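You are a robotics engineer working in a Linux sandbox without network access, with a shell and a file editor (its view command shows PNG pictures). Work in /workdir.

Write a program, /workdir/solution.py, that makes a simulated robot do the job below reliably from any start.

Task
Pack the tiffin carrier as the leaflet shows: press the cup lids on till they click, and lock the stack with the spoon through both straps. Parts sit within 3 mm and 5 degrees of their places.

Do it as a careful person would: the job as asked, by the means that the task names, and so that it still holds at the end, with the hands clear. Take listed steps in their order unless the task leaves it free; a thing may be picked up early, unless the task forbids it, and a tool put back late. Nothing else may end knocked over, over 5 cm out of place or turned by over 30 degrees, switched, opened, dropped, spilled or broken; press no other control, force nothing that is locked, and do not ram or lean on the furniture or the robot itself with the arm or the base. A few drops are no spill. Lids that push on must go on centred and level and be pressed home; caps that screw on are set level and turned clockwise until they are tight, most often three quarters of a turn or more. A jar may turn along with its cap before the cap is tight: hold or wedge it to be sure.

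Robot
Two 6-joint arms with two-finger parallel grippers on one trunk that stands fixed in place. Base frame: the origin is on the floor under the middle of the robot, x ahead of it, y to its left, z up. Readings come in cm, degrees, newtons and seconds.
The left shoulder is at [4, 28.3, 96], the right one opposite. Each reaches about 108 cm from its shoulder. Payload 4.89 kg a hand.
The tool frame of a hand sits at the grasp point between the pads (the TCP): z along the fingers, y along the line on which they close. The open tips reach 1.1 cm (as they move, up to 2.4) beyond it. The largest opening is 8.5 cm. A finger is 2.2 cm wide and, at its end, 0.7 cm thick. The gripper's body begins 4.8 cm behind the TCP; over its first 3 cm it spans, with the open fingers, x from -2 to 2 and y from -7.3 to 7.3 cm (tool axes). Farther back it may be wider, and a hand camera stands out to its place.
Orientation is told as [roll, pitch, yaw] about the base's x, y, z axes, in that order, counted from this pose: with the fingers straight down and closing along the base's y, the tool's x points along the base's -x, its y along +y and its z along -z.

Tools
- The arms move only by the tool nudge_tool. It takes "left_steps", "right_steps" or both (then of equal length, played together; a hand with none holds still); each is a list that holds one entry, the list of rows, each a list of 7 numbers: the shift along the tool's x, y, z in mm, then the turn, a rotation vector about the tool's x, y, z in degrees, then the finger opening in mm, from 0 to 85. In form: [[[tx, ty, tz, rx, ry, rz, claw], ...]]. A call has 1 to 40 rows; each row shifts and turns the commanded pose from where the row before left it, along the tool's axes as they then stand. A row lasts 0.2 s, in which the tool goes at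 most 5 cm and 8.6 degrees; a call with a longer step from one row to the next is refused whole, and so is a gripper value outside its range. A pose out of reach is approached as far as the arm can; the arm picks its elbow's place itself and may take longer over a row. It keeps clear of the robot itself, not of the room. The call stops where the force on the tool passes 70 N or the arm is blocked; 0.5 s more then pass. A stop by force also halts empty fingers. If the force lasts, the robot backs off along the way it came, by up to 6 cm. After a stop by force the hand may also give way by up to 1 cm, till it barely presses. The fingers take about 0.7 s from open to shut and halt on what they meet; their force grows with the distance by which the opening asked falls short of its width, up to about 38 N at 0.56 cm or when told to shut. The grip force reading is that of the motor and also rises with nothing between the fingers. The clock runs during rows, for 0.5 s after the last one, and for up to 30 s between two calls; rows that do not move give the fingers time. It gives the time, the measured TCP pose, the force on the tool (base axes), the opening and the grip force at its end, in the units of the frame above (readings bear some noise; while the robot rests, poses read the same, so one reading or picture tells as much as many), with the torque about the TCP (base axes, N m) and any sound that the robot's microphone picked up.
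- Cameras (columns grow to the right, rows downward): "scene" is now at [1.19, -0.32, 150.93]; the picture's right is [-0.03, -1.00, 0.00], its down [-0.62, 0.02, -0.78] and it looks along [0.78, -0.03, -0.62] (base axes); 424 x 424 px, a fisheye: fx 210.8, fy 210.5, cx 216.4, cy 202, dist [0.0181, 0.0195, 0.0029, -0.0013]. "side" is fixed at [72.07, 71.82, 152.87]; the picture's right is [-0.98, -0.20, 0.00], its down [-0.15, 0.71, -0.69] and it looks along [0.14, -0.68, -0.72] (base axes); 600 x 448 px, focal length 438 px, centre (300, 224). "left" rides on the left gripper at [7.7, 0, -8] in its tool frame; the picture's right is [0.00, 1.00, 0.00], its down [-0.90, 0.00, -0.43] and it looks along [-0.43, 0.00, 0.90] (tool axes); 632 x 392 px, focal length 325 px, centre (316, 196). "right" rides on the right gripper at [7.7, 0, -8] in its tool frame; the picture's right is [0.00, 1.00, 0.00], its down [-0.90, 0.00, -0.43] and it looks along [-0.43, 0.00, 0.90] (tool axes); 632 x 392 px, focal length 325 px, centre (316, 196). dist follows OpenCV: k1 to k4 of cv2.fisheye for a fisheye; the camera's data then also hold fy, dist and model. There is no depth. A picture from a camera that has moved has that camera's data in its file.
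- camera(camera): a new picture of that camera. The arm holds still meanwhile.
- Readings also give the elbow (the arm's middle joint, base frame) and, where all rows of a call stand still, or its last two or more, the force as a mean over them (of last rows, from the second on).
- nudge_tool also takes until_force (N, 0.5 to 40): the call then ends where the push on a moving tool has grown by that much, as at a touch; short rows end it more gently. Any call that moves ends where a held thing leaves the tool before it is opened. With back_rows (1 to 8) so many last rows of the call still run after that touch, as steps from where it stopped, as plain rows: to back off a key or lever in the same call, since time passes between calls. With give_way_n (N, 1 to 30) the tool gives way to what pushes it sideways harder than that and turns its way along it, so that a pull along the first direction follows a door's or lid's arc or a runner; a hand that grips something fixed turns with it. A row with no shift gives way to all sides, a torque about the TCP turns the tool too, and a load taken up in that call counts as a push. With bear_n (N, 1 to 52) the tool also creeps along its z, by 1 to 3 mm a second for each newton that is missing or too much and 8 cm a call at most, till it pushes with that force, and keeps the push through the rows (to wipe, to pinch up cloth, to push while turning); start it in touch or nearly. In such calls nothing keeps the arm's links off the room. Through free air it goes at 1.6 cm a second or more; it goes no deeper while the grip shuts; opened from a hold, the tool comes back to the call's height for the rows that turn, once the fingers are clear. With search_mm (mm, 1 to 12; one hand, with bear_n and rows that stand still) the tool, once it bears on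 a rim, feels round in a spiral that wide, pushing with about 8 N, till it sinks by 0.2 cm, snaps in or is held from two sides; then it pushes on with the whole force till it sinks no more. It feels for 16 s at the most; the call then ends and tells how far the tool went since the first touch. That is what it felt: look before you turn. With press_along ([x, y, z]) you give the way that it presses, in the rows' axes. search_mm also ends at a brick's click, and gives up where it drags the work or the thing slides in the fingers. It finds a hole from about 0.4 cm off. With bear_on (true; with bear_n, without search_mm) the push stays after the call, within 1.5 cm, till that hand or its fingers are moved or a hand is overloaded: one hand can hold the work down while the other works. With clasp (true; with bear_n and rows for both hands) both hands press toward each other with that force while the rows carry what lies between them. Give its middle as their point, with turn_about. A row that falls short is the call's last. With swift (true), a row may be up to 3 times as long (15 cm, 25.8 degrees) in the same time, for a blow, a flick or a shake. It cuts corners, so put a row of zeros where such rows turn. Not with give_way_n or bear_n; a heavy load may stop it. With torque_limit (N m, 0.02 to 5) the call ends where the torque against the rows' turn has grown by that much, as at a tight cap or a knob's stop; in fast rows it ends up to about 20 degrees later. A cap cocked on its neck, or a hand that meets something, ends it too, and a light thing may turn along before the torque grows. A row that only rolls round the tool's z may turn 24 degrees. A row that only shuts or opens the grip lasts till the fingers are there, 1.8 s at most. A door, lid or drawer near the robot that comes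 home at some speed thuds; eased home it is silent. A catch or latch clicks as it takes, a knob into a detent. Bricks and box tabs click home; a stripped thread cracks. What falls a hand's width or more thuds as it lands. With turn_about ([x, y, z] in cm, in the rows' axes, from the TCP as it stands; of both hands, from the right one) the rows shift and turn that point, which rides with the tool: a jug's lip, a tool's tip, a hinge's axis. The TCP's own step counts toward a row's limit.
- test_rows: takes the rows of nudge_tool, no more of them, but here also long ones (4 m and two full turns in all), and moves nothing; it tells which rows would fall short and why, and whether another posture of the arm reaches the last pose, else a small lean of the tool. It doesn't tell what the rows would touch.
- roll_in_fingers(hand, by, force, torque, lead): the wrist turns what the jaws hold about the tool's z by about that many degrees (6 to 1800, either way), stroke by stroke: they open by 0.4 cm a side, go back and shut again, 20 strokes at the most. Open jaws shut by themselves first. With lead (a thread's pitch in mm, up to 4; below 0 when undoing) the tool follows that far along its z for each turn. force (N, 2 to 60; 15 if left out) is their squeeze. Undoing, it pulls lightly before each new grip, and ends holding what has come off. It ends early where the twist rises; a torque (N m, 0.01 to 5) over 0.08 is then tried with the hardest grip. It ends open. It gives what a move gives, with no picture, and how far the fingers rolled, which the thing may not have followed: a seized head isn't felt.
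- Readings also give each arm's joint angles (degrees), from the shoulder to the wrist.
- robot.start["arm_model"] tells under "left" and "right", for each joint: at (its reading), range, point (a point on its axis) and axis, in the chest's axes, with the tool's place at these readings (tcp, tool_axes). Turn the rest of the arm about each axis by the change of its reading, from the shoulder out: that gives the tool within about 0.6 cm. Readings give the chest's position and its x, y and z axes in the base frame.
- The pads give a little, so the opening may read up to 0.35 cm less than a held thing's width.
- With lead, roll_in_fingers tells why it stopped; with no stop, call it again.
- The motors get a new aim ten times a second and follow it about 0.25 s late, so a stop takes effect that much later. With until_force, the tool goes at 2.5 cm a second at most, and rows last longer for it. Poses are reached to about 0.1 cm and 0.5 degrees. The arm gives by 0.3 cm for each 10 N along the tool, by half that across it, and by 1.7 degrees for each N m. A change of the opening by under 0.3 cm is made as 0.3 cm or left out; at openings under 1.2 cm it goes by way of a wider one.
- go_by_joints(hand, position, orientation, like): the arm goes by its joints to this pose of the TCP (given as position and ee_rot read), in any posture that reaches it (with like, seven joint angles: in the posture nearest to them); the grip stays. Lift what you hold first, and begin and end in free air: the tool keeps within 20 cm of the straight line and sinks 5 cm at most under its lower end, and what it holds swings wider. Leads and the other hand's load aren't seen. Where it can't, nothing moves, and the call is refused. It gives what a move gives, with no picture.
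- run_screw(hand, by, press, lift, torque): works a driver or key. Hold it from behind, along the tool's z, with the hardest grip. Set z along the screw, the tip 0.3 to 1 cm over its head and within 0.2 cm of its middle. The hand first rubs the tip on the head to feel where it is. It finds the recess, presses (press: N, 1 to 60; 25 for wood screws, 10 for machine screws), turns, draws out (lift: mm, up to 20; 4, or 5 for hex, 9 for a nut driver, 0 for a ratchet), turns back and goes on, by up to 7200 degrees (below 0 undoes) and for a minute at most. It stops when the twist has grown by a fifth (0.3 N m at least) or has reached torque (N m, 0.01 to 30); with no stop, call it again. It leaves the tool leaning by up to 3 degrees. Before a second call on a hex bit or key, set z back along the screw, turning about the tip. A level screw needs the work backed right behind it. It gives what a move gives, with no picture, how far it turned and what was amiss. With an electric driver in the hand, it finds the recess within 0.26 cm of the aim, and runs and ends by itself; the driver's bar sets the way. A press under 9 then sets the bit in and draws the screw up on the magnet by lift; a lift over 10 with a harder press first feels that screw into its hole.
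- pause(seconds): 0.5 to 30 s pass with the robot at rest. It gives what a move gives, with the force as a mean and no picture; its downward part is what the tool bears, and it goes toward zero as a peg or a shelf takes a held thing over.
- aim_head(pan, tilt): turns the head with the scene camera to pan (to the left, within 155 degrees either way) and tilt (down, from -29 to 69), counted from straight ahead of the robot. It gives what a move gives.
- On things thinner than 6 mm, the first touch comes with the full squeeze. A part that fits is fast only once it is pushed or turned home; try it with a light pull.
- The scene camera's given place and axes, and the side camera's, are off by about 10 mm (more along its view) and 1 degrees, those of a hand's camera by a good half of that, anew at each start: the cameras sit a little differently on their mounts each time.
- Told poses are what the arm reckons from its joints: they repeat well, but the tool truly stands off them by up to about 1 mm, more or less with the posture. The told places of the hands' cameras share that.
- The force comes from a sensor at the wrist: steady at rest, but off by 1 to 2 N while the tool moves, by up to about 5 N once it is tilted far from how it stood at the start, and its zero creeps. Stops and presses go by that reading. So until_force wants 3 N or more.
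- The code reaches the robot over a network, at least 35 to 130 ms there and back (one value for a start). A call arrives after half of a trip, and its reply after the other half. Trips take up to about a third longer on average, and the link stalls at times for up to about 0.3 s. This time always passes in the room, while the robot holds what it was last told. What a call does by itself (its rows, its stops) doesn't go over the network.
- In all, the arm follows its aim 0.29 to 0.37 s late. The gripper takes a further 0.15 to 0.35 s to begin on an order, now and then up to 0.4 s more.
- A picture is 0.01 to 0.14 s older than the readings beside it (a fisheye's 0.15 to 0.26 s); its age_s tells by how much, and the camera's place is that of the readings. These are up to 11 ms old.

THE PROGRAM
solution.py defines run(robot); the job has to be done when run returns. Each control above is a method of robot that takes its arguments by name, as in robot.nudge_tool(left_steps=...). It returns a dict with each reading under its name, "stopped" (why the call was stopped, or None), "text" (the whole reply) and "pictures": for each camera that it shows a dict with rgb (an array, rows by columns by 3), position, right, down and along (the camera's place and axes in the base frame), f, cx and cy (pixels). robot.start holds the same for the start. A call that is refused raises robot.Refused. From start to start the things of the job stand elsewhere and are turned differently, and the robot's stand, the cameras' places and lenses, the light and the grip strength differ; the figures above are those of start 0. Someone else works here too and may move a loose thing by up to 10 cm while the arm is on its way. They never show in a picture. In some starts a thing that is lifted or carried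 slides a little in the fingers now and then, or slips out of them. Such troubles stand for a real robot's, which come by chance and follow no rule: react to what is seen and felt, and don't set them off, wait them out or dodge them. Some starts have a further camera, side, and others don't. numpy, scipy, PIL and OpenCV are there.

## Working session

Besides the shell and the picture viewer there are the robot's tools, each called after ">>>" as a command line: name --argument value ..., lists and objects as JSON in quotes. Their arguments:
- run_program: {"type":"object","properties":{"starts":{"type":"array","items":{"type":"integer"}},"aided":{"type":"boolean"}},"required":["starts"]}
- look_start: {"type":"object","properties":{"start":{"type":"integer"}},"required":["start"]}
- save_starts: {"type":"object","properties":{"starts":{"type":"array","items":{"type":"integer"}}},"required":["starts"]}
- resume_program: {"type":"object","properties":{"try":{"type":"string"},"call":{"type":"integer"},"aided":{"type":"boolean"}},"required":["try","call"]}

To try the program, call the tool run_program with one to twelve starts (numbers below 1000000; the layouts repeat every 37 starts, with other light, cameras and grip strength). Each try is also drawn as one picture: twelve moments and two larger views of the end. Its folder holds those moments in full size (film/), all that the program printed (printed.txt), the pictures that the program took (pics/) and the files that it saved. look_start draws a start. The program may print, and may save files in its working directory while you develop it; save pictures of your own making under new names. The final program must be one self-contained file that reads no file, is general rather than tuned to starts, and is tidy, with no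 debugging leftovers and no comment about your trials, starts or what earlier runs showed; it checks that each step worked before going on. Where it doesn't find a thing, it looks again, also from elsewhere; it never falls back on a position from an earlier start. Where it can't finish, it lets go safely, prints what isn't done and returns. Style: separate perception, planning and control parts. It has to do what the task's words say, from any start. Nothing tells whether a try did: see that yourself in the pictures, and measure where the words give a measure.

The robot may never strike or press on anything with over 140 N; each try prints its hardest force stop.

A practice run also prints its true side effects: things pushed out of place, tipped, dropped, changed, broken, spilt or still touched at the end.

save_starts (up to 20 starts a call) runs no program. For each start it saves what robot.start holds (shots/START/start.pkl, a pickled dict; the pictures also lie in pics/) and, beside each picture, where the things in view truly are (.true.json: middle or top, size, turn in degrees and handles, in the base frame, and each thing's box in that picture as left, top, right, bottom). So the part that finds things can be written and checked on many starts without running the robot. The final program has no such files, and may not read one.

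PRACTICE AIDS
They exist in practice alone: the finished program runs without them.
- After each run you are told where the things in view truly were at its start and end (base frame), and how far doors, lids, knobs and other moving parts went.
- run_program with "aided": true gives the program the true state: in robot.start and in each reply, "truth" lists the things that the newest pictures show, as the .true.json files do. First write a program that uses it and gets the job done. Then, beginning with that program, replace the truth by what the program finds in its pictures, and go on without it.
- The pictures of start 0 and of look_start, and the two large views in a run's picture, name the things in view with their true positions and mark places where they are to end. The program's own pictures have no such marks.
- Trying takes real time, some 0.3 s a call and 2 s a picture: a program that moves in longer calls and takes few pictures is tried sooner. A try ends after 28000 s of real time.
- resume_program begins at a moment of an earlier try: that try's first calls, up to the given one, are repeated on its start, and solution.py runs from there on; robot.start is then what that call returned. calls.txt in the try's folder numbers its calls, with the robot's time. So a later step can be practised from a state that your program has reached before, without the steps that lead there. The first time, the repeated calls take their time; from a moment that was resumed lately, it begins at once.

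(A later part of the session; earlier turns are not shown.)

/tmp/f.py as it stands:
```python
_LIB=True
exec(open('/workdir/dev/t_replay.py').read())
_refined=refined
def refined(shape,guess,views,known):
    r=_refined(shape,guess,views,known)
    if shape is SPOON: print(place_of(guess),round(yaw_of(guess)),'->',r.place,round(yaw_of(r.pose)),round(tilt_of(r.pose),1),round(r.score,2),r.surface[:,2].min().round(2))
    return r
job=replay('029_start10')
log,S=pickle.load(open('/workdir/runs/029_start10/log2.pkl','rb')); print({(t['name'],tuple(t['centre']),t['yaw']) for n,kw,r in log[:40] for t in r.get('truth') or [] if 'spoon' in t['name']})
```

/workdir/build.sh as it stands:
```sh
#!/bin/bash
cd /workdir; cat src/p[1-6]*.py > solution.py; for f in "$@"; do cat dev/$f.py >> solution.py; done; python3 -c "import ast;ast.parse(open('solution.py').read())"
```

>>> run_program --starts '[194,195,196,197,198,199,200,201,202,203,204,205]'

```text
start 194: the program ran to its end; ended at 1586 s after 683 calls; force stops 0; side effects: none; picture: runs/081_start194/film.png
truly, at the start (base frame, cm): tiffin frame middle [82.3, -2.4, 83.2], turned -75.0 degrees; deep tiffin tin middle [77.4, 23.8, 78.6], turned 7.0 degrees; tiffin cover middle [74.5, 41.3, 76.6], turned -175.0 degrees; flatbread tin middle [94.9, 39.6, 77.4], turned -154.0 degrees; relish cup middle [69.9, -18.3, 77.1], turned 91.0 degrees; tiffin divider middle [70.9, -43.8, 77.4], turned 104.0 degrees; fried dumpling middle [84.8, -17.7, 77.4], turned 91.0 degrees; relish cup middle [81.9, -44.7, 77.1], turned 160.0 degrees; deep tiffin tin middle [92.3, 18.7, 78.6], turned 90.0 degrees; fried dumpling middle [84.8, -24.5, 77.4], turned 131.0 degrees; tiffin handle middle [91.4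, -23.1, 79.1], turned -89.0 degrees; relish cup middle [71.0, -28.4, 77.1], turned 15.0 degrees; fried dumpling middle [84.9, -31.3, 77.4], turned 171.0 degrees; locking spoon middle [97.3, -26.5, 76.7], turned -89.0 degrees; relish cup lid middle [77.0, -20.8, 76.7], turned 7.0 degrees; relish cup lid middle [90.6, -44.1, 76.7], turned 66.0 degrees
truly, at the end (base frame, cm): tiffin frame middle [75.1, -1.7, 83.2], turned -92.0 degrees; deep tiffin tin middle [75.1, -1.7, 77.4], turned -63.0 degrees; tiffin cover middle [75.1, -1.6, 89.5], turned 25.0 degrees; flatbread tin middle [75.0, -1.7, 87.2], turned -174.0 degrees; relish cup middle [78.1, -1.8, 76.4], turned 79.0 degrees; tiffin divider middle [74.3, -2.9, 82.2], turned 148.0 degrees; fried dumpling middle [76.6, -4.5, 82.2], turned -13.0 degrees; relish cup middle [73.6, 1.2, 76.4], turned 118.0 degrees; deep tiffin tin middle [75.0, -1.6, 82.9], turned 90.0 degrees; fried dumpling middle [76.8, 1.2, 82.2], turned -140.0 degrees; tiffin handle middle [75.1, -1.7, 93.3], turned -92.0 degrees; relish cup middle [73.4, -4.3, 76.4], turned 83.0 degrees; fried dumpling middle [71.8, -1.5, 82.2], turned 169.0 degrees; locking spoon middle [75.0, -3.9, 90.9], turned -92.0 degrees; relish cup lid middle [78.1, -1.8, 78.6], turned -5.0 degrees; relish cup lid middle [73.4, -4.3, 78.6], turned -125.0 degrees
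The carrier is packed and locked.

start 195: the program ran to its end; ended at 1664 s after 771 calls; force stops 0; side effects: none; picture: runs/081_start195/film.png
truly, at the start (base frame, cm): tiffin frame middle [84.9, -2.6, 83.2], turned 122.0 degrees; deep tiffin tin middle [66.3, 14.8, 78.6], turned -172.0 degrees; tiffin cover middle [67.8, 33.1, 76.6], turned 49.0 degrees; flatbread tin middle [86.6, 41.2, 77.4], turned -43.0 degrees; relish cup middle [67.0, -20.5, 77.1], turned -164.0 degrees; tiffin divider middle [88.2, -50.8, 76.6], turned 123.0 degrees; fried dumpling middle [80.9, -21.0, 77.4], turned 90.0 degrees; relish cup middle [64.5, -32.7, 77.1], turned -177.0 degrees; deep tiffin tin middle [86.4, 19.3, 78.6], turned 91.0 degrees; fried dumpling middle [80.9, -27.8, 77.4], turned 130.0 degrees; tiffin handle middle [87.5, -26.5, 79.1], turned -90.0 degrees; relish cup middle [64.8, -42.7, 77.1], turned -146.0 degrees; fried dumpling middle [74.0, -36.3, 77.4], turned -59.0 degrees; locking spoon middle [93.3, -29.9, 76.7], turned -90.0 degrees; relish cup lid middle [74.4, -17.2, 76.0], turned -77.0 degrees; relish cup lid middle [73.7, -29.3, 76.7], turned 90.0 degrees
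truly, at the end (base frame, cm): tiffin frame middle [70.1, -3.3, 83.2], turned 90.0 degrees; deep tiffin tin middle [70.1, -3.4, 77.4], turned 129.0 degrees; tiffin cover middle [70.1, -3.5, 89.5], turned 10.0 degrees; flatbread tin middle [70.1, -3.5, 87.2], turned -92.0 degrees; relish cup middle [73.1, -3.3, 76.4], turned -174.0 degrees; tiffin divider middle [69.4, -4.8, 82.2], turned 151.0 degrees; fried dumpling middle [66.7, -3.5, 82.2], turned 80.0 degrees; relish cup middle [68.5, -0.7, 76.4], turned 129.0 degrees; deep tiffin tin middle [70.1, -3.5, 82.9], turned 52.0 degrees; fried dumpling middle [71.7, -0.6, 82.2], turned 161.0 degrees; tiffin handle middle [70.1, -3.4, 93.3], turned -90.0 degrees; relish cup middle [68.5, -6.1, 76.4], turned -70.0 degrees; fried dumpling middle [71.7, -6.3, 82.2], turned -108.0 degrees; locking spoon middle [70.1, -5.7, 90.9], turned -90.0 degrees; relish cup lid middle [68.5, -6.1, 78.6], turned 7.0 degrees; relish cup lid middle [73.1, -3.3, 78.6], turned 90.0 degrees
Setback: the divider has swung in the fingers.
The carrier is packed and locked.

start 196: the program ran to its end; ended at 1658 s after 728 calls; force stops 0; side effects: none; picture: runs/081_start196/film.png
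truly, at the start (base frame, cm): tiffin frame middle [77.2, -4.2, 83.2], turned 178.0 degrees; deep tiffin tin middle [68.1, 16.8, 78.6], turned -148.0 degrees; tiffin cover middle [68.4, 41.1, 76.6], turned 17.0 degrees; flatbread tin middle [93.8, 42.5, 77.2], turned 160.0 degrees; relish cup middle [66.0, -21.5, 77.1], turned 90.0 degrees; tiffin divider middle [78.5, -48.1, 77.6], turned 44.0 degrees; fried dumpling middle [80.9, -21.0, 77.4], turned 90.0 degrees; relish cup middle [66.1, -45.9, 77.1], turned 132.0 degrees; deep tiffin tin middle [85.1, 12.2, 78.6], turned 166.0 degrees; fried dumpling middle [80.9, -27.8, 77.4], turned 130.0 degrees; tiffin handle middle [87.5, -26.5, 79.1], turned -90.0 degrees; relish cup middle [64.6, -37.8, 77.1], turned 94.0 degrees; fried dumpling middle [89.6, -46.0, 77.4], turned 53.0 degrees; locking spoon middle [93.3, -29.9, 76.7], turned -90.0 degrees; relish cup lid middle [73.7, -21.5, 76.7], turned 90.0 degrees; relish cup lid middle [71.3, -28.9, 76.7], turned 127.0 degrees
truly, at the end (base frame, cm): tiffin frame middle [70.6, -3.2, 83.2], turned 90.0 degrees; deep tiffin tin middle [70.6, -3.1, 77.4], turned 145.0 degrees; tiffin cover middle [70.5, -3.2, 89.5], turned -32.0 degrees; flatbread tin middle [70.6, -3.2, 87.2], turned 62.0 degrees; relish cup middle [73.6, -3.2, 76.4], turned 85.0 degrees; tiffin divider middle [69.9, -4.4, 82.2], turned 150.0 degrees; fried dumpling middle [72.1, -0.2, 82.2], turned 139.0 degrees; relish cup middle [69.0, -0.6, 76.4], turned 90.0 degrees; deep tiffin tin middle [70.5, -3.1, 82.9], turned 137.0 degrees; fried dumpling middle [72.2, -6.0, 82.2], turned 42.0 degrees; tiffin handle middle [70.6, -3.2, 93.3], turned -90.0 degrees; relish cup middle [69.0, -5.8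, 76.4], turned 162.0 degrees; fried dumpling middle [67.3, -3.2, 82.2], turned 122.0 degrees; locking spoon middle [70.6, -5.5, 90.9], turned -90.0 degrees; relish cup lid middle [69.0, -0.6, 78.6], turned -171.0 degrees; relish cup lid middle [73.6, -3.2, 78.6], turned 167.0 degrees
Setback: the lid isn't where it was.
The carrier is packed and locked.

start 197: the program ran to its end; ended at 1605 s after 707 calls; force stops 0; side effects: none; picture: runs/081_start197/film.png
truly, at the start (base frame, cm): tiffin frame middle [84.8, -9.9, 83.2], turned -60.0 degrees; deep tiffin tin middle [76.4, 14.8, 78.6], turned 89.0 degrees; tiffin cover middle [79.1, 31.1, 76.6], turned -104.0 degrees; flatbread tin middle [99.4, 37.6, 77.3], turned 126.0 degrees; relish cup middle [69.8, -23.9, 77.1], turned 89.0 degrees; tiffin divider middle [93.4, -51.8, 77.4], turned -11.0 degrees; fried dumpling middle [84.7, -23.7, 77.4], turned 89.0 degrees; relish cup middle [69.7, -31.7, 77.1], turned 89.0 degrees; deep tiffin tin middle [92.3, 8.0, 78.6], turned -178.0 degrees; fried dumpling middle [84.8, -32.7, 77.4], turned -8.0 degrees; tiffin handle middle [91.2, -29.3, 79.1], turned -91.0 degrees; relish cup middle [69.5, -39.5, 77.1], turned 89.0 degrees; fried dumpling middle [76.3, -31.2, 77.4], turned -169.0 degrees; locking spoon middle [97.0, -32.8, 76.7], turned -91.0 degrees; relish cup lid middle [77.5, -24.1, 76.7], turned 89.0 degrees; relish cup lid middle [74.1, -47.4, 76.7], turned 127.0 degrees
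truly, at the end (base frame, cm): tiffin frame middle [74.8, -6.5, 83.2], turned -92.0 degrees; deep tiffin tin middle [74.8, -6.5, 77.4], turned 17.0 degrees; tiffin cover middle [74.8, -6.5, 89.5], turned -176.0 degrees; flatbread tin middle [74.8, -6.4, 87.2], turned 85.0 degrees; relish cup middle [77.9, -6.7, 76.4], turned 63.0 degrees; tiffin divider middle [74.2, -5.3, 82.2], turned 28.0 degrees; fried dumpling middle [76.6, -3.7, 82.2], turned 148.0 degrees; relish cup middle [73.4, -3.6, 76.4], turned 7.0 degrees; deep tiffin tin middle [74.8, -6.5, 82.9], turned -179.0 degrees; fried dumpling middle [71.5, -6.4, 82.2], turned -11.0 degrees; tiffin handle middle [74.8, -6.6, 93.3], turned -92.0 degrees; relish cup middle [73.2, -9.2, 76.4], turned 160.0 degrees; fried dumpling middle [76.4, -9.3, 82.2], turned 130.0 degrees; locking spoon middle [74.8, -8.7, 90.9], turned -92.0 degrees; relish cup lid middle [73.4, -3.6, 78.6], turned 6.0 degrees; relish cup lid middle [77.9, -6.7, 78.6], turned 170.0 degrees
Setback: the deep tin isn't where it was.
The carrier is packed and locked.

start 198: the program ran to its end; ended at 1653 s after 723 calls; force stops 0; side effects: none; picture: runs/081_start198/film.png
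truly, at the start (base frame, cm): tiffin frame middle [85.0, -2.4, 83.2], turned 116.0 degrees; deep tiffin tin middle [64.6, 15.1, 78.4], turned 18.0 degrees; tiffin cover middle [67.0, 39.2, 76.6], turned -130.0 degrees; flatbread tin middle [93.5, 38.2, 77.4], turned 166.0 degrees; relish cup middle [65.4, -22.6, 77.1], turned 89.0 degrees; tiffin divider middle [83.6, -42.9, 77.4], turned -1.0 degrees; fried dumpling middle [80.3, -22.5, 77.4], turned 89.0 degrees; relish cup middle [64.6, -36.0, 77.1], turned 161.0 degrees; deep tiffin tin middle [86.4, 22.0, 78.6], turned 86.0 degrees; fried dumpling middle [80.2, -29.3, 77.4], turned 129.0 degrees; tiffin handle middle [86.8, -28.2, 79.1], turned -91.0 degrees; relish cup middle [68.3, -45.5, 77.1], turned 28.0 degrees; fried dumpling middle [80.0, -36.1, 77.4], turned 169.0 degrees; locking spoon middle [92.5, -31.8, 76.7], turned -91.0 degrees; relish cup lid middle [73.1, -22.8, 76.7], turned 89.0 degrees; relish cup lid middle [72.0, -30.6, 76.7], turned -100.0 degrees
truly, at the end (base frame, cm): tiffin frame middle [69.8, -2.2, 83.2], turned 91.0 degrees; deep tiffin tin middle [69.8, -2.2, 82.9], turned -10.0 degrees; tiffin cover middle [69.7, -2.3, 89.5], turned 140.0 degrees; flatbread tin middle [69.8, -2.1, 87.2], turned 88.0 degrees; relish cup middle [72.8, -2.2, 76.4], turned 85.0 degrees; tiffin divider middle [69.1, -1.1, 82.2], turned 31.0 degrees; fried dumpling middle [66.5, -2.3, 82.2], turned 89.0 degrees; relish cup middle [68.2, 0.5, 76.4], turned 109.0 degrees; deep tiffin tin middle [69.7, -2.2, 77.4], turned 17.0 degrees; fried dumpling middle [71.4, 0.6, 82.2], turned 160.0 degrees; tiffin handle middle [69.8, -2.2, 93.3], turned -89.0 degrees; relish cup middle [68.3, -5.0,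 76.4], turned 105.0 degrees; fried dumpling middle [71.4, -5.0, 82.2], turned 149.0 degrees; locking spoon middle [69.7, -4.5, 90.9], turned -89.0 degrees; relish cup lid middle [68.3, -5.0, 78.6], turned 4.0 degrees; relish cup lid middle [72.8, -2.2, 78.6], turned -69.0 degrees
Setback: the lid isn't where it was.
The carrier is packed and locked.

start 199: the program ran to its end; ended at 1535 s after 695 calls; force stops 0; side effects: none; picture: runs/081_start199/film.png
truly, at the start (base frame, cm): tiffin frame middle [85.1, -17.1, 83.2], turned 125.0 degrees; deep tiffin tin middle [72.1, 1.6, 78.6], turned -165.0 degrees; tiffin cover middle [71.6, 28.5, 76.6], turned 33.0 degrees; flatbread tin middle [90.7, 26.6, 77.4], turned -22.0 degrees; relish cup middle [71.0, -31.9, 77.1], turned 88.0 degrees; tiffin divider middle [88.8, -52.5, 77.4], turned -2.0 degrees; fried dumpling middle [85.9, -32.1, 77.4], turned 88.0 degrees; relish cup middle [70.6, -39.7, 77.1], turned 88.0 degrees; deep tiffin tin middle [91.2, 4.6, 78.6], turned 75.0 degrees; fried dumpling middle [85.6, -38.9, 77.4], turned 128.0 degrees; tiffin handle middle [92.2, -37.8, 79.1], turned -92.0 degrees; relish cup middle [70.2, -50.8, 77.1], turned 88.0 degrees; fried dumpling middle [85.3, -45.6, 77.4], turned 168.0 degrees; locking spoon middle [97.9, -41.6, 76.7], turned -92.0 degrees; relish cup lid middle [78.7, -32.2, 76.7], turned 88.0 degrees; relish cup lid middle [77.9, -42.3, 76.7], turned 13.0 degrees
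truly, at the end (base frame, cm): tiffin frame middle [74.8, -16.1, 83.2], turned 91.0 degrees; deep tiffin tin middle [74.8, -16.1, 77.4], turned 116.0 degrees; tiffin cover middle [74.8, -16.1, 89.5], turned 54.0 degrees; flatbread tin middle [74.8, -16.1, 87.2], turned -2.0 degrees; relish cup middle [77.9, -16.0, 76.4], turned 114.0 degrees; tiffin divider middle [74.0, -15.0, 82.2], turned 31.0 degrees; fried dumpling middle [71.4, -16.1, 82.2], turned 88.0 degrees; relish cup middle [73.2, -13.4, 76.4], turned 37.0 degrees; deep tiffin tin middle [74.7, -16.1, 82.9], turned 86.0 degrees; fried dumpling middle [76.4, -13.3, 82.2], turned -133.0 degrees; tiffin handle middle [74.8, -16.1, 93.3], turned 90.0 degrees; relish cup middle [73.3, -18.9, 76.4], turned 169.0 degrees; fried dumpling middle [76.4, -18.9, 82.2], turned 148.0 degrees; locking spoon middle [74.8, -18.3, 90.9], turned -90.0 degrees; relish cup lid middle [73.3, -18.9, 78.6], turned 158.0 degrees; relish cup lid middle [77.9, -16.0, 78.6], turned 17.0 degrees
The carrier is packed and locked.

start 200: the program ran to its end; ended at 1624 s after 737 calls; force stops 0; side effects: none; picture: runs/081_start200/film.png
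truly, at the start (base frame, cm): tiffin frame middle [86.9, -4.6, 83.2], turned -158.0 degrees; deep tiffin tin middle [67.7, 18.5, 78.6], turned -85.0 degrees; tiffin cover middle [68.8, 34.7, 76.6], turned -91.0 degrees; flatbread tin middle [91.1, 37.3, 77.4], turned -101.0 degrees; relish cup middle [65.6, -18.3, 77.1], turned 91.0 degrees; tiffin divider middle [84.5, -37.9, 77.4], turned 1.0 degrees; fried dumpling middle [80.4, -17.6, 77.4], turned 91.0 degrees; relish cup middle [65.4, -28.8, 77.1], turned 3.0 degrees; deep tiffin tin middle [85.7, 21.3, 78.6], turned -18.0 degrees; fried dumpling middle [67.9, -44.5, 77.4], turned -46.0 degrees; tiffin handle middle [87.1, -23.1, 79.1], turned -89.0 degrees; relish cup middle [74.8, -43.8, 77.1], turned -8.0 degrees; fried dumpling middle [80.6, -31.2, 77.4], turned 171.0 degrees; locking spoon middle [93.0, -26.5, 76.7], turned -89.0 degrees; relish cup lid middle [73.3, -18.2, 76.7], turned 91.0 degrees; relish cup lid middle [73.3, -26.0, 76.7], turned 91.0 degrees
truly, at the end (base frame, cm): tiffin frame middle [69.5, 0.2, 83.2], turned -89.0 degrees; deep tiffin tin middle [69.5, 0.2, 77.4], turned -155.0 degrees; tiffin cover middle [69.4, 0.2, 89.5], turned -130.0 degrees; flatbread tin middle [69.5, 0.2, 87.2], turned -161.0 degrees; relish cup middle [72.5, 0.2, 76.4], turned 81.0 degrees; tiffin divider middle [68.8, 1.5, 82.2], turned 30.0 degrees; fried dumpling middle [66.1, 0.2, 82.2], turned 79.0 degrees; relish cup middle [67.9, 3.0, 76.4], turned -57.0 degrees; deep tiffin tin middle [69.5, 0.2, 82.9], turned -68.0 degrees; fried dumpling middle [71.1, -2.6, 82.2], turned -97.0 degrees; tiffin handle middle [69.5, 0.3, 93.3], turned -89.0 degrees; relish cup middle [67.9, -2.5, 76.4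], turned 65.0 degrees; fried dumpling middle [71.1, 3.1, 82.2], turned -130.0 degrees; locking spoon middle [69.6, -2.0, 90.9], turned -90.0 degrees; relish cup lid middle [67.9, -2.5, 78.6], turned 153.0 degrees; relish cup lid middle [67.9, 3.0, 78.6], turned 20.0 degrees
The carrier is packed and locked.

start 201: the program ran to its end; ended at 1594 s after 683 calls; force stops 0; side effects: none; picture: runs/081_start201/film.png
truly, at the start (base frame, cm): tiffin frame middle [75.8, -4.9, 83.2], turned -38.0 degrees; deep tiffin tin middle [65.5, 17.1, 78.6], turned -126.0 degrees; tiffin cover middle [67.3, 40.2, 76.4], turned 129.0 degrees; flatbread tin middle [91.4, 39.8, 77.2], turned -108.0 degrees; relish cup middle [65.6, -21.7, 77.1], turned 90.0 degrees; tiffin divider middle [84.4, -41.5, 77.4], turned 0.0 degrees; fried dumpling middle [74.2, -47.6, 77.4], turned 45.0 degrees; relish cup middle [65.2, -44.1, 77.1], turned -9.0 degrees; deep tiffin tin middle [84.2, 17.3, 78.6], turned -144.0 degrees; fried dumpling middle [81.2, -26.6, 77.4], turned 160.0 degrees; tiffin handle middle [87.1, -26.6, 79.1], turned -90.0 degrees; relish cup middle [65.6, -37.3, 77.1], turned 90.0 degrees; fried dumpling middle [80.5, -34.7, 77.4], turned 170.0 degrees; locking spoon middle [92.9, -30.1, 76.7], turned -90.0 degrees; relish cup lid middle [73.3, -21.7, 76.7], turned 90.0 degrees; relish cup lid middle [66.9, -30.2, 76.7], turned -35.0 degrees
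truly, at the end (base frame, cm): tiffin frame middle [70.5, -4.6, 83.2], turned -90.0 degrees; deep tiffin tin middle [70.5, -4.7, 77.4], turned 166.0 degrees; tiffin cover middle [70.6, -4.7, 89.5], turned 70.0 degrees; flatbread tin middle [70.5, -4.7, 87.2], turned -175.0 degrees; relish cup middle [73.6, -4.7, 76.4], turned 84.0 degrees; tiffin divider middle [69.8, -3.5, 82.2], turned 30.0 degrees; fried dumpling middle [72.2, -7.5, 82.2], turned 5.0 degrees; relish cup middle [69.0, -1.9, 76.4], turned -26.0 degrees; deep tiffin tin middle [70.5, -4.7, 82.9], turned 167.0 degrees; fried dumpling middle [67.3, -4.6, 82.2], turned 161.0 degrees; tiffin handle middle [70.6, -4.7, 93.3], turned -90.0 degrees; relish cup middle [69.0, -7.4, 76.4], turned 159.0 degrees; fried dumpling middle [72.1, -1.8, 82.2], turned -131.0 degrees; locking spoon middle [70.5, -7.0, 90.9], turned -90.0 degrees; relish cup lid middle [69.0, -1.9, 78.6], turned 13.0 degrees; relish cup lid middle [73.6, -4.7, 78.6], turned -2.0 degrees
The carrier is packed and locked.

start 202: the program ran to its end; ended at 1508 s after 687 calls; force stops 0; side effects: none; picture: runs/081_start202/film.png
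truly, at the start (base frame, cm): tiffin frame middle [76.6, -5.9, 83.2], turned -67.0 degrees; deep tiffin tin middle [67.5, 14.0, 78.6], turned 173.0 degrees; tiffin cover middle [64.7, 35.2, 76.6], turned 164.0 degrees; flatbread tin middle [91.6, 38.7, 77.4], turned 116.0 degrees; relish cup middle [74.3, -48.4, 77.1], turned 74.0 degrees; tiffin divider middle [84.5, -42.7, 77.4], turned 0.0 degrees; fried dumpling middle [80.7, -22.3, 77.4], turned 90.0 degrees; relish cup middle [65.8, -30.6, 77.1], turned 90.0 degrees; deep tiffin tin middle [87.6, 23.0, 78.6], turned 84.0 degrees; fried dumpling middle [80.7, -29.1, 77.4], turned 130.0 degrees; tiffin handle middle [87.3, -27.8, 79.1], turned -90.0 degrees; relish cup middle [65.8, -38.4, 77.1], turned 90.0 degrees; fried dumpling middle [80.7, -35.9, 77.4], turned 170.0 degrees; locking spoon middle [93.1, -31.3, 76.7], turned -90.0 degrees; relish cup lid middle [73.3, -20.4, 76.7], turned 83.0 degrees; relish cup lid middle [73.5, -30.6, 76.7], turned 90.0 degrees
truly, at the end (base frame, cm): tiffin frame middle [70.2, -3.6, 83.2], turned -91.0 degrees; deep tiffin tin middle [70.3, -3.7, 77.4], turned 109.0 degrees; tiffin cover middle [70.3, -3.6, 89.5], turned 161.0 degrees; flatbread tin middle [70.3, -3.7, 87.2], turned 52.0 degrees; relish cup middle [73.3, -3.7, 76.4], turned 89.0 degrees; tiffin divider middle [69.5, -2.4, 82.2], turned 29.0 degrees; fried dumpling middle [71.9, -0.9, 82.2], turned 180.0 degrees; relish cup middle [68.6, -0.9, 76.4], turned 10.0 degrees; deep tiffin tin middle [70.2, -3.6, 82.9], turned 41.0 degrees; fried dumpling middle [67.0, -3.6, 82.2], turned 131.0 degrees; tiffin handle middle [70.3, -3.7, 93.3], turned -90.0 degrees; relish cup middle [68.7, -6.4, 76.4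], turned 160.0 degrees; fried dumpling middle [71.8, -6.6, 82.2], turned 149.0 degrees; locking spoon middle [70.3, -5.9, 90.9], turned -91.0 degrees; relish cup lid middle [73.3, -3.7, 78.6], turned -152.0 degrees; relish cup lid middle [68.7, -6.4, 78.6], turned 160.0 degrees
The carrier is packed and locked.

start 203: the program ran to its end; ended at 1648 s after 731 calls; force stops 0; side effects: none; picture: runs/081_start203/film.png
truly, at the start (base frame, cm): tiffin frame middle [76.4, -14.5, 83.2], turned 103.0 degrees; deep tiffin tin middle [70.2, 9.2, 78.6], turned 147.0 degrees; tiffin cover middle [68.8, 32.4, 76.4], turned 168.0 degrees; flatbread tin middle [92.4, 30.4, 77.4], turned -61.0 degrees; relish cup middle [65.6, -30.5, 77.1], turned -108.0 degrees; tiffin divider middle [77.3, -57.8, 77.4], turned -144.0 degrees; fried dumpling middle [80.9, -31.0, 77.4], turned 90.0 degrees; relish cup middle [66.0, -39.3, 77.1], turned 90.0 degrees; deep tiffin tin middle [87.3, 8.7, 78.6], turned 90.0 degrees; fried dumpling middle [80.9, -37.8, 77.4], turned 130.0 degrees; tiffin handle middle [87.5, -36.5, 79.1], turned -90.0 degrees; relish cup middle [65.0, -48.8, 77.1], turned 179.0 degrees; fried dumpling middle [94.3, -55.1, 77.4], turned -141.0 degrees; locking spoon middle [93.3, -40.0, 76.7], turned -90.0 degrees; relish cup lid middle [74.0, -27.6, 76.2], turned 136.0 degrees; relish cup lid middle [66.1, -56.6, 76.7], turned -158.0 degrees
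truly, at the end (base frame, cm): tiffin frame middle [70.5, -13.5, 83.2], turned 90.0 degrees; deep tiffin tin middle [70.5, -13.5, 77.4], turned 77.0 degrees; tiffin cover middle [70.5, -13.5, 89.5], turned 127.0 degrees; flatbread tin middle [70.4, -13.5, 87.2], turned -100.0 degrees; relish cup middle [73.6, -13.6, 76.4], turned -104.0 degrees; tiffin divider middle [71.8, -13.6, 82.2], turned -90.0 degrees; fried dumpling middle [72.1, -10.8, 82.2], turned 150.0 degrees; relish cup middle [69.0, -10.8, 76.4], turned 39.0 degrees; deep tiffin tin middle [70.5, -13.6, 82.9], turned 70.0 degrees; fried dumpling middle [72.1, -16.3, 82.2], turned 105.0 degrees; tiffin handle middle [70.6, -13.6, 93.3], turned 90.0 degrees; relish cup middle [69.0, -16.2, 76.4], turned -101.0 degrees; fried dumpling middle [67.3, -13.6, 82.2], turned -1.0 degrees; locking spoon middle [70.6, -15.7, 90.9], turned -90.0 degrees; relish cup lid middle [69.0, -16.2, 78.6], turned 54.0 degrees; relish cup lid middle [73.6, -13.6, 78.6], turned -97.0 degrees
Setback: there is no clear way.
The carrier is packed and locked.

start 204: the program ran to its end; ended at 1748 s after 768 calls; force stops 0; side effects: none; picture: runs/081_start204/film.png
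truly, at the start (base frame, cm): tiffin frame middle [86.7, -1.3, 83.2], turned -178.0 degrees; deep tiffin tin middle [69.1, 17.2, 78.6], turned 30.0 degrees; tiffin cover middle [70.4, 35.9, 76.6], turned 60.0 degrees; flatbread tin middle [94.0, 38.7, 77.4], turned 38.0 degrees; relish cup middle [65.4, -19.8, 77.1], turned -134.0 degrees; tiffin divider middle [82.3, -44.0, 77.4], turned -6.0 degrees; fried dumpling middle [80.7, -23.3, 77.4], turned 84.0 degrees; relish cup middle [64.9, -28.2, 77.1], turned -165.0 degrees; deep tiffin tin middle [87.1, 16.4, 78.6], turned 87.0 degrees; fried dumpling middle [91.4, -48.6, 77.4], turned -108.0 degrees; tiffin handle middle [86.6, -29.5, 79.1], turned -96.0 degrees; relish cup middle [71.4, -38.9, 77.1], turned 92.0 degrees; fried dumpling middle [79.2, -36.9, 77.4], turned 164.0 degrees; locking spoon middle [92.0, -33.6, 76.7], turned -96.0 degrees; relish cup lid middle [73.5, -23.1, 76.7], turned 84.0 degrees; relish cup lid middle [72.6, -30.8, 76.7], turned 84.0 degrees
truly, at the end (base frame, cm): tiffin frame middle [69.9, -5.3, 83.2], turned 88.0 degrees; deep tiffin tin middle [69.9, -5.3, 77.4], turned -38.0 degrees; tiffin cover middle [69.9, -5.3, 89.5], turned 13.0 degrees; flatbread tin middle [69.9, -5.3, 87.2], turned -45.0 degrees; relish cup middle [73.1, -5.3, 76.4], turned -143.0 degrees; tiffin divider middle [69.2, -4.2, 82.2], turned 28.0 degrees; fried dumpling middle [71.6, -2.5, 82.2], turned 141.0 degrees; relish cup middle [68.4, -2.6, 76.4], turned 129.0 degrees; deep tiffin tin middle [69.8, -5.4, 82.9], turned 59.0 degrees; fried dumpling middle [66.6, -5.2, 82.2], turned 0.0 degrees; tiffin handle middle [69.9, -5.2, 93.3], turned -92.0 degrees; relish cup middle [68.3, -7.9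, 76.4], turned 133.0 degrees; fried dumpling middle [71.5, -8.3, 82.2], turned 112.0 degrees; locking spoon middle [69.9, -7.6, 90.9], turned -92.0 degrees; relish cup lid middle [68.3, -7.9, 78.6], turned 143.0 degrees; relish cup lid middle [68.4, -2.6, 78.6], turned 10.0 degrees
Setback: the cup slipped out of the fingers.
Setback: the flatbread tin has slid in the fingers.
The carrier is packed and locked.

start 205: the program ran to its end; ended at 1693 s after 742 calls; force stops 0; side effects: none; picture: runs/081_start205/film.png
truly, at the start (base frame, cm): tiffin frame middle [79.7, -10.7, 83.2], turned -12.0 degrees; deep tiffin tin middle [69.9, 11.5, 78.6], turned 31.0 degrees; tiffin cover middle [69.9, 36.8, 76.6], turned 139.0 degrees; flatbread tin middle [89.8, 34.2, 77.4], turned 3.0 degrees; relish cup middle [66.0, -26.5, 77.1], turned 90.0 degrees; tiffin divider middle [84.7, -46.3, 77.4], turned 0.0 degrees; fried dumpling middle [80.9, -26.0, 77.4], turned 90.0 degrees; relish cup middle [65.4, -50.8, 77.1], turned 92.0 degrees; deep tiffin tin middle [86.6, 16.3, 78.6], turned 92.0 degrees; fried dumpling middle [65.9, -33.5, 77.4], turned 83.0 degrees; tiffin handle middle [87.5, -31.5, 79.1], turned -90.0 degrees; relish cup middle [65.8, -41.0, 77.1], turned -169.0 degrees; fried dumpling middle [80.9, -39.6, 77.4], turned 170.0 degrees; locking spoon middle [93.3, -35.0, 76.7], turned -90.0 degrees; relish cup lid middle [73.7, -26.5, 76.7], turned 90.0 degrees; relish cup lid middle [73.7, -34.3, 76.7], turned 90.0 degrees
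truly, at the end (base frame, cm): tiffin frame middle [70.0, -7.5, 83.2], turned -88.0 degrees; deep tiffin tin middle [70.0, -7.5, 77.4], turned -22.0 degrees; tiffin cover middle [69.9, -7.6, 89.5], turned 96.0 degrees; flatbread tin middle [70.0, -7.5, 87.2], turned -21.0 degrees; relish cup middle [73.1, -7.4, 76.4], turned 66.0 degrees; tiffin divider middle [69.3, -6.3, 82.2], turned 33.0 degrees; fried dumpling middle [66.7, -7.6, 82.2], turned 92.0 degrees; relish cup middle [68.4, -4.9, 76.4], turned 55.0 degrees; deep tiffin tin middle [70.0, -7.5, 82.9], turned 66.0 degrees; fried dumpling middle [71.8, -10.4, 82.2], turned 24.0 degrees; tiffin handle middle [70.0, -7.4, 93.3], turned 93.0 degrees; relish cup middle [68.6, -10.2, 76.4], turned -92.0 degrees; fried dumpling middle [71.5, -4.6, 82.2], turned -118.0 degrees; locking spoon middle [70.1, -9.7, 90.9], turned -87.0 degrees; relish cup lid middle [68.4, -4.9, 78.6], turned 13.0 degrees; relish cup lid middle [73.1, -7.4, 78.6], turned -122.0 degrees
Setback: the divider slipped out of the fingers.
Setback: the handle slipped out of the fingers.
The carrier is packed and locked.
```

```bash
cd /workdir; cp solution.py /tmp/sol_before.py; ./build.sh; cmp solution.py /tmp/sol_before.py && echo same; diff -r src src_081 && echo src_same; wc -l solution.py; grep -n -i -E "truth|open\(|pickle|imwrite|\.save\(|trace|debug|start [0-9]" solution.py | head; ls; ls dev | head -80
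```

```text
same
src_same
2328 solution.py
806:    """The edges of several views, traced back into a block of space over the table."""
build.sh
dev
pics
runs
shots
solution.py
src
src_022
src_029
src_038
src_044
src_048
src_051
src_063
src_066
src_067
src_072
src_073
src_077
src_078
src_080
src_081
start0
tools_summ.py
boards_part.py
calib_test.py
calls.py
cam.py
data.py
data2.py
dropat.py
dropd.py
droptest.py
dumps.py
e1.py
e2.py
e3.py
e4.py
e5.py
e6.py
e7.py
ed.py
exp_close.sh
held.pkl
lib0.py
lib1.py
lows.py
mk_held.py
mk_tins.py
mont.py
mosaic.py
moves.py
o.sh
peek.py
peekdata.py
prof.py
rec.py
reseat.py
resume.sh
show.py
slips.py
stop4.py
stop9.py
survey.py
t_boards.py
t_cal2.py
t_calib.py
t_cands.py
t_dump.py
t_dv.py
t_fall0.py
t_fall1.py
t_fall2.py
t_fall3.py
t_falls.py
t_final.py
t_find.py
t_gf.py
t_h1.py
t_hand.py
t_hand2.py
t_held.py
t_held2.py
t_heldd.py
t_l18.py
t_low.py
t_moved.py
t_plan.py
t_press.py
t_prof.py
t_rank.py
t_replay.py
t_roll.py
t_sag.py
t_sat.py
t_sat2.py
t_seat.py
t_slide.py
t_sp.py
t_sp2.py
t_sp22.py
t_sp3.py
t_survey.py
t_tins.py
```

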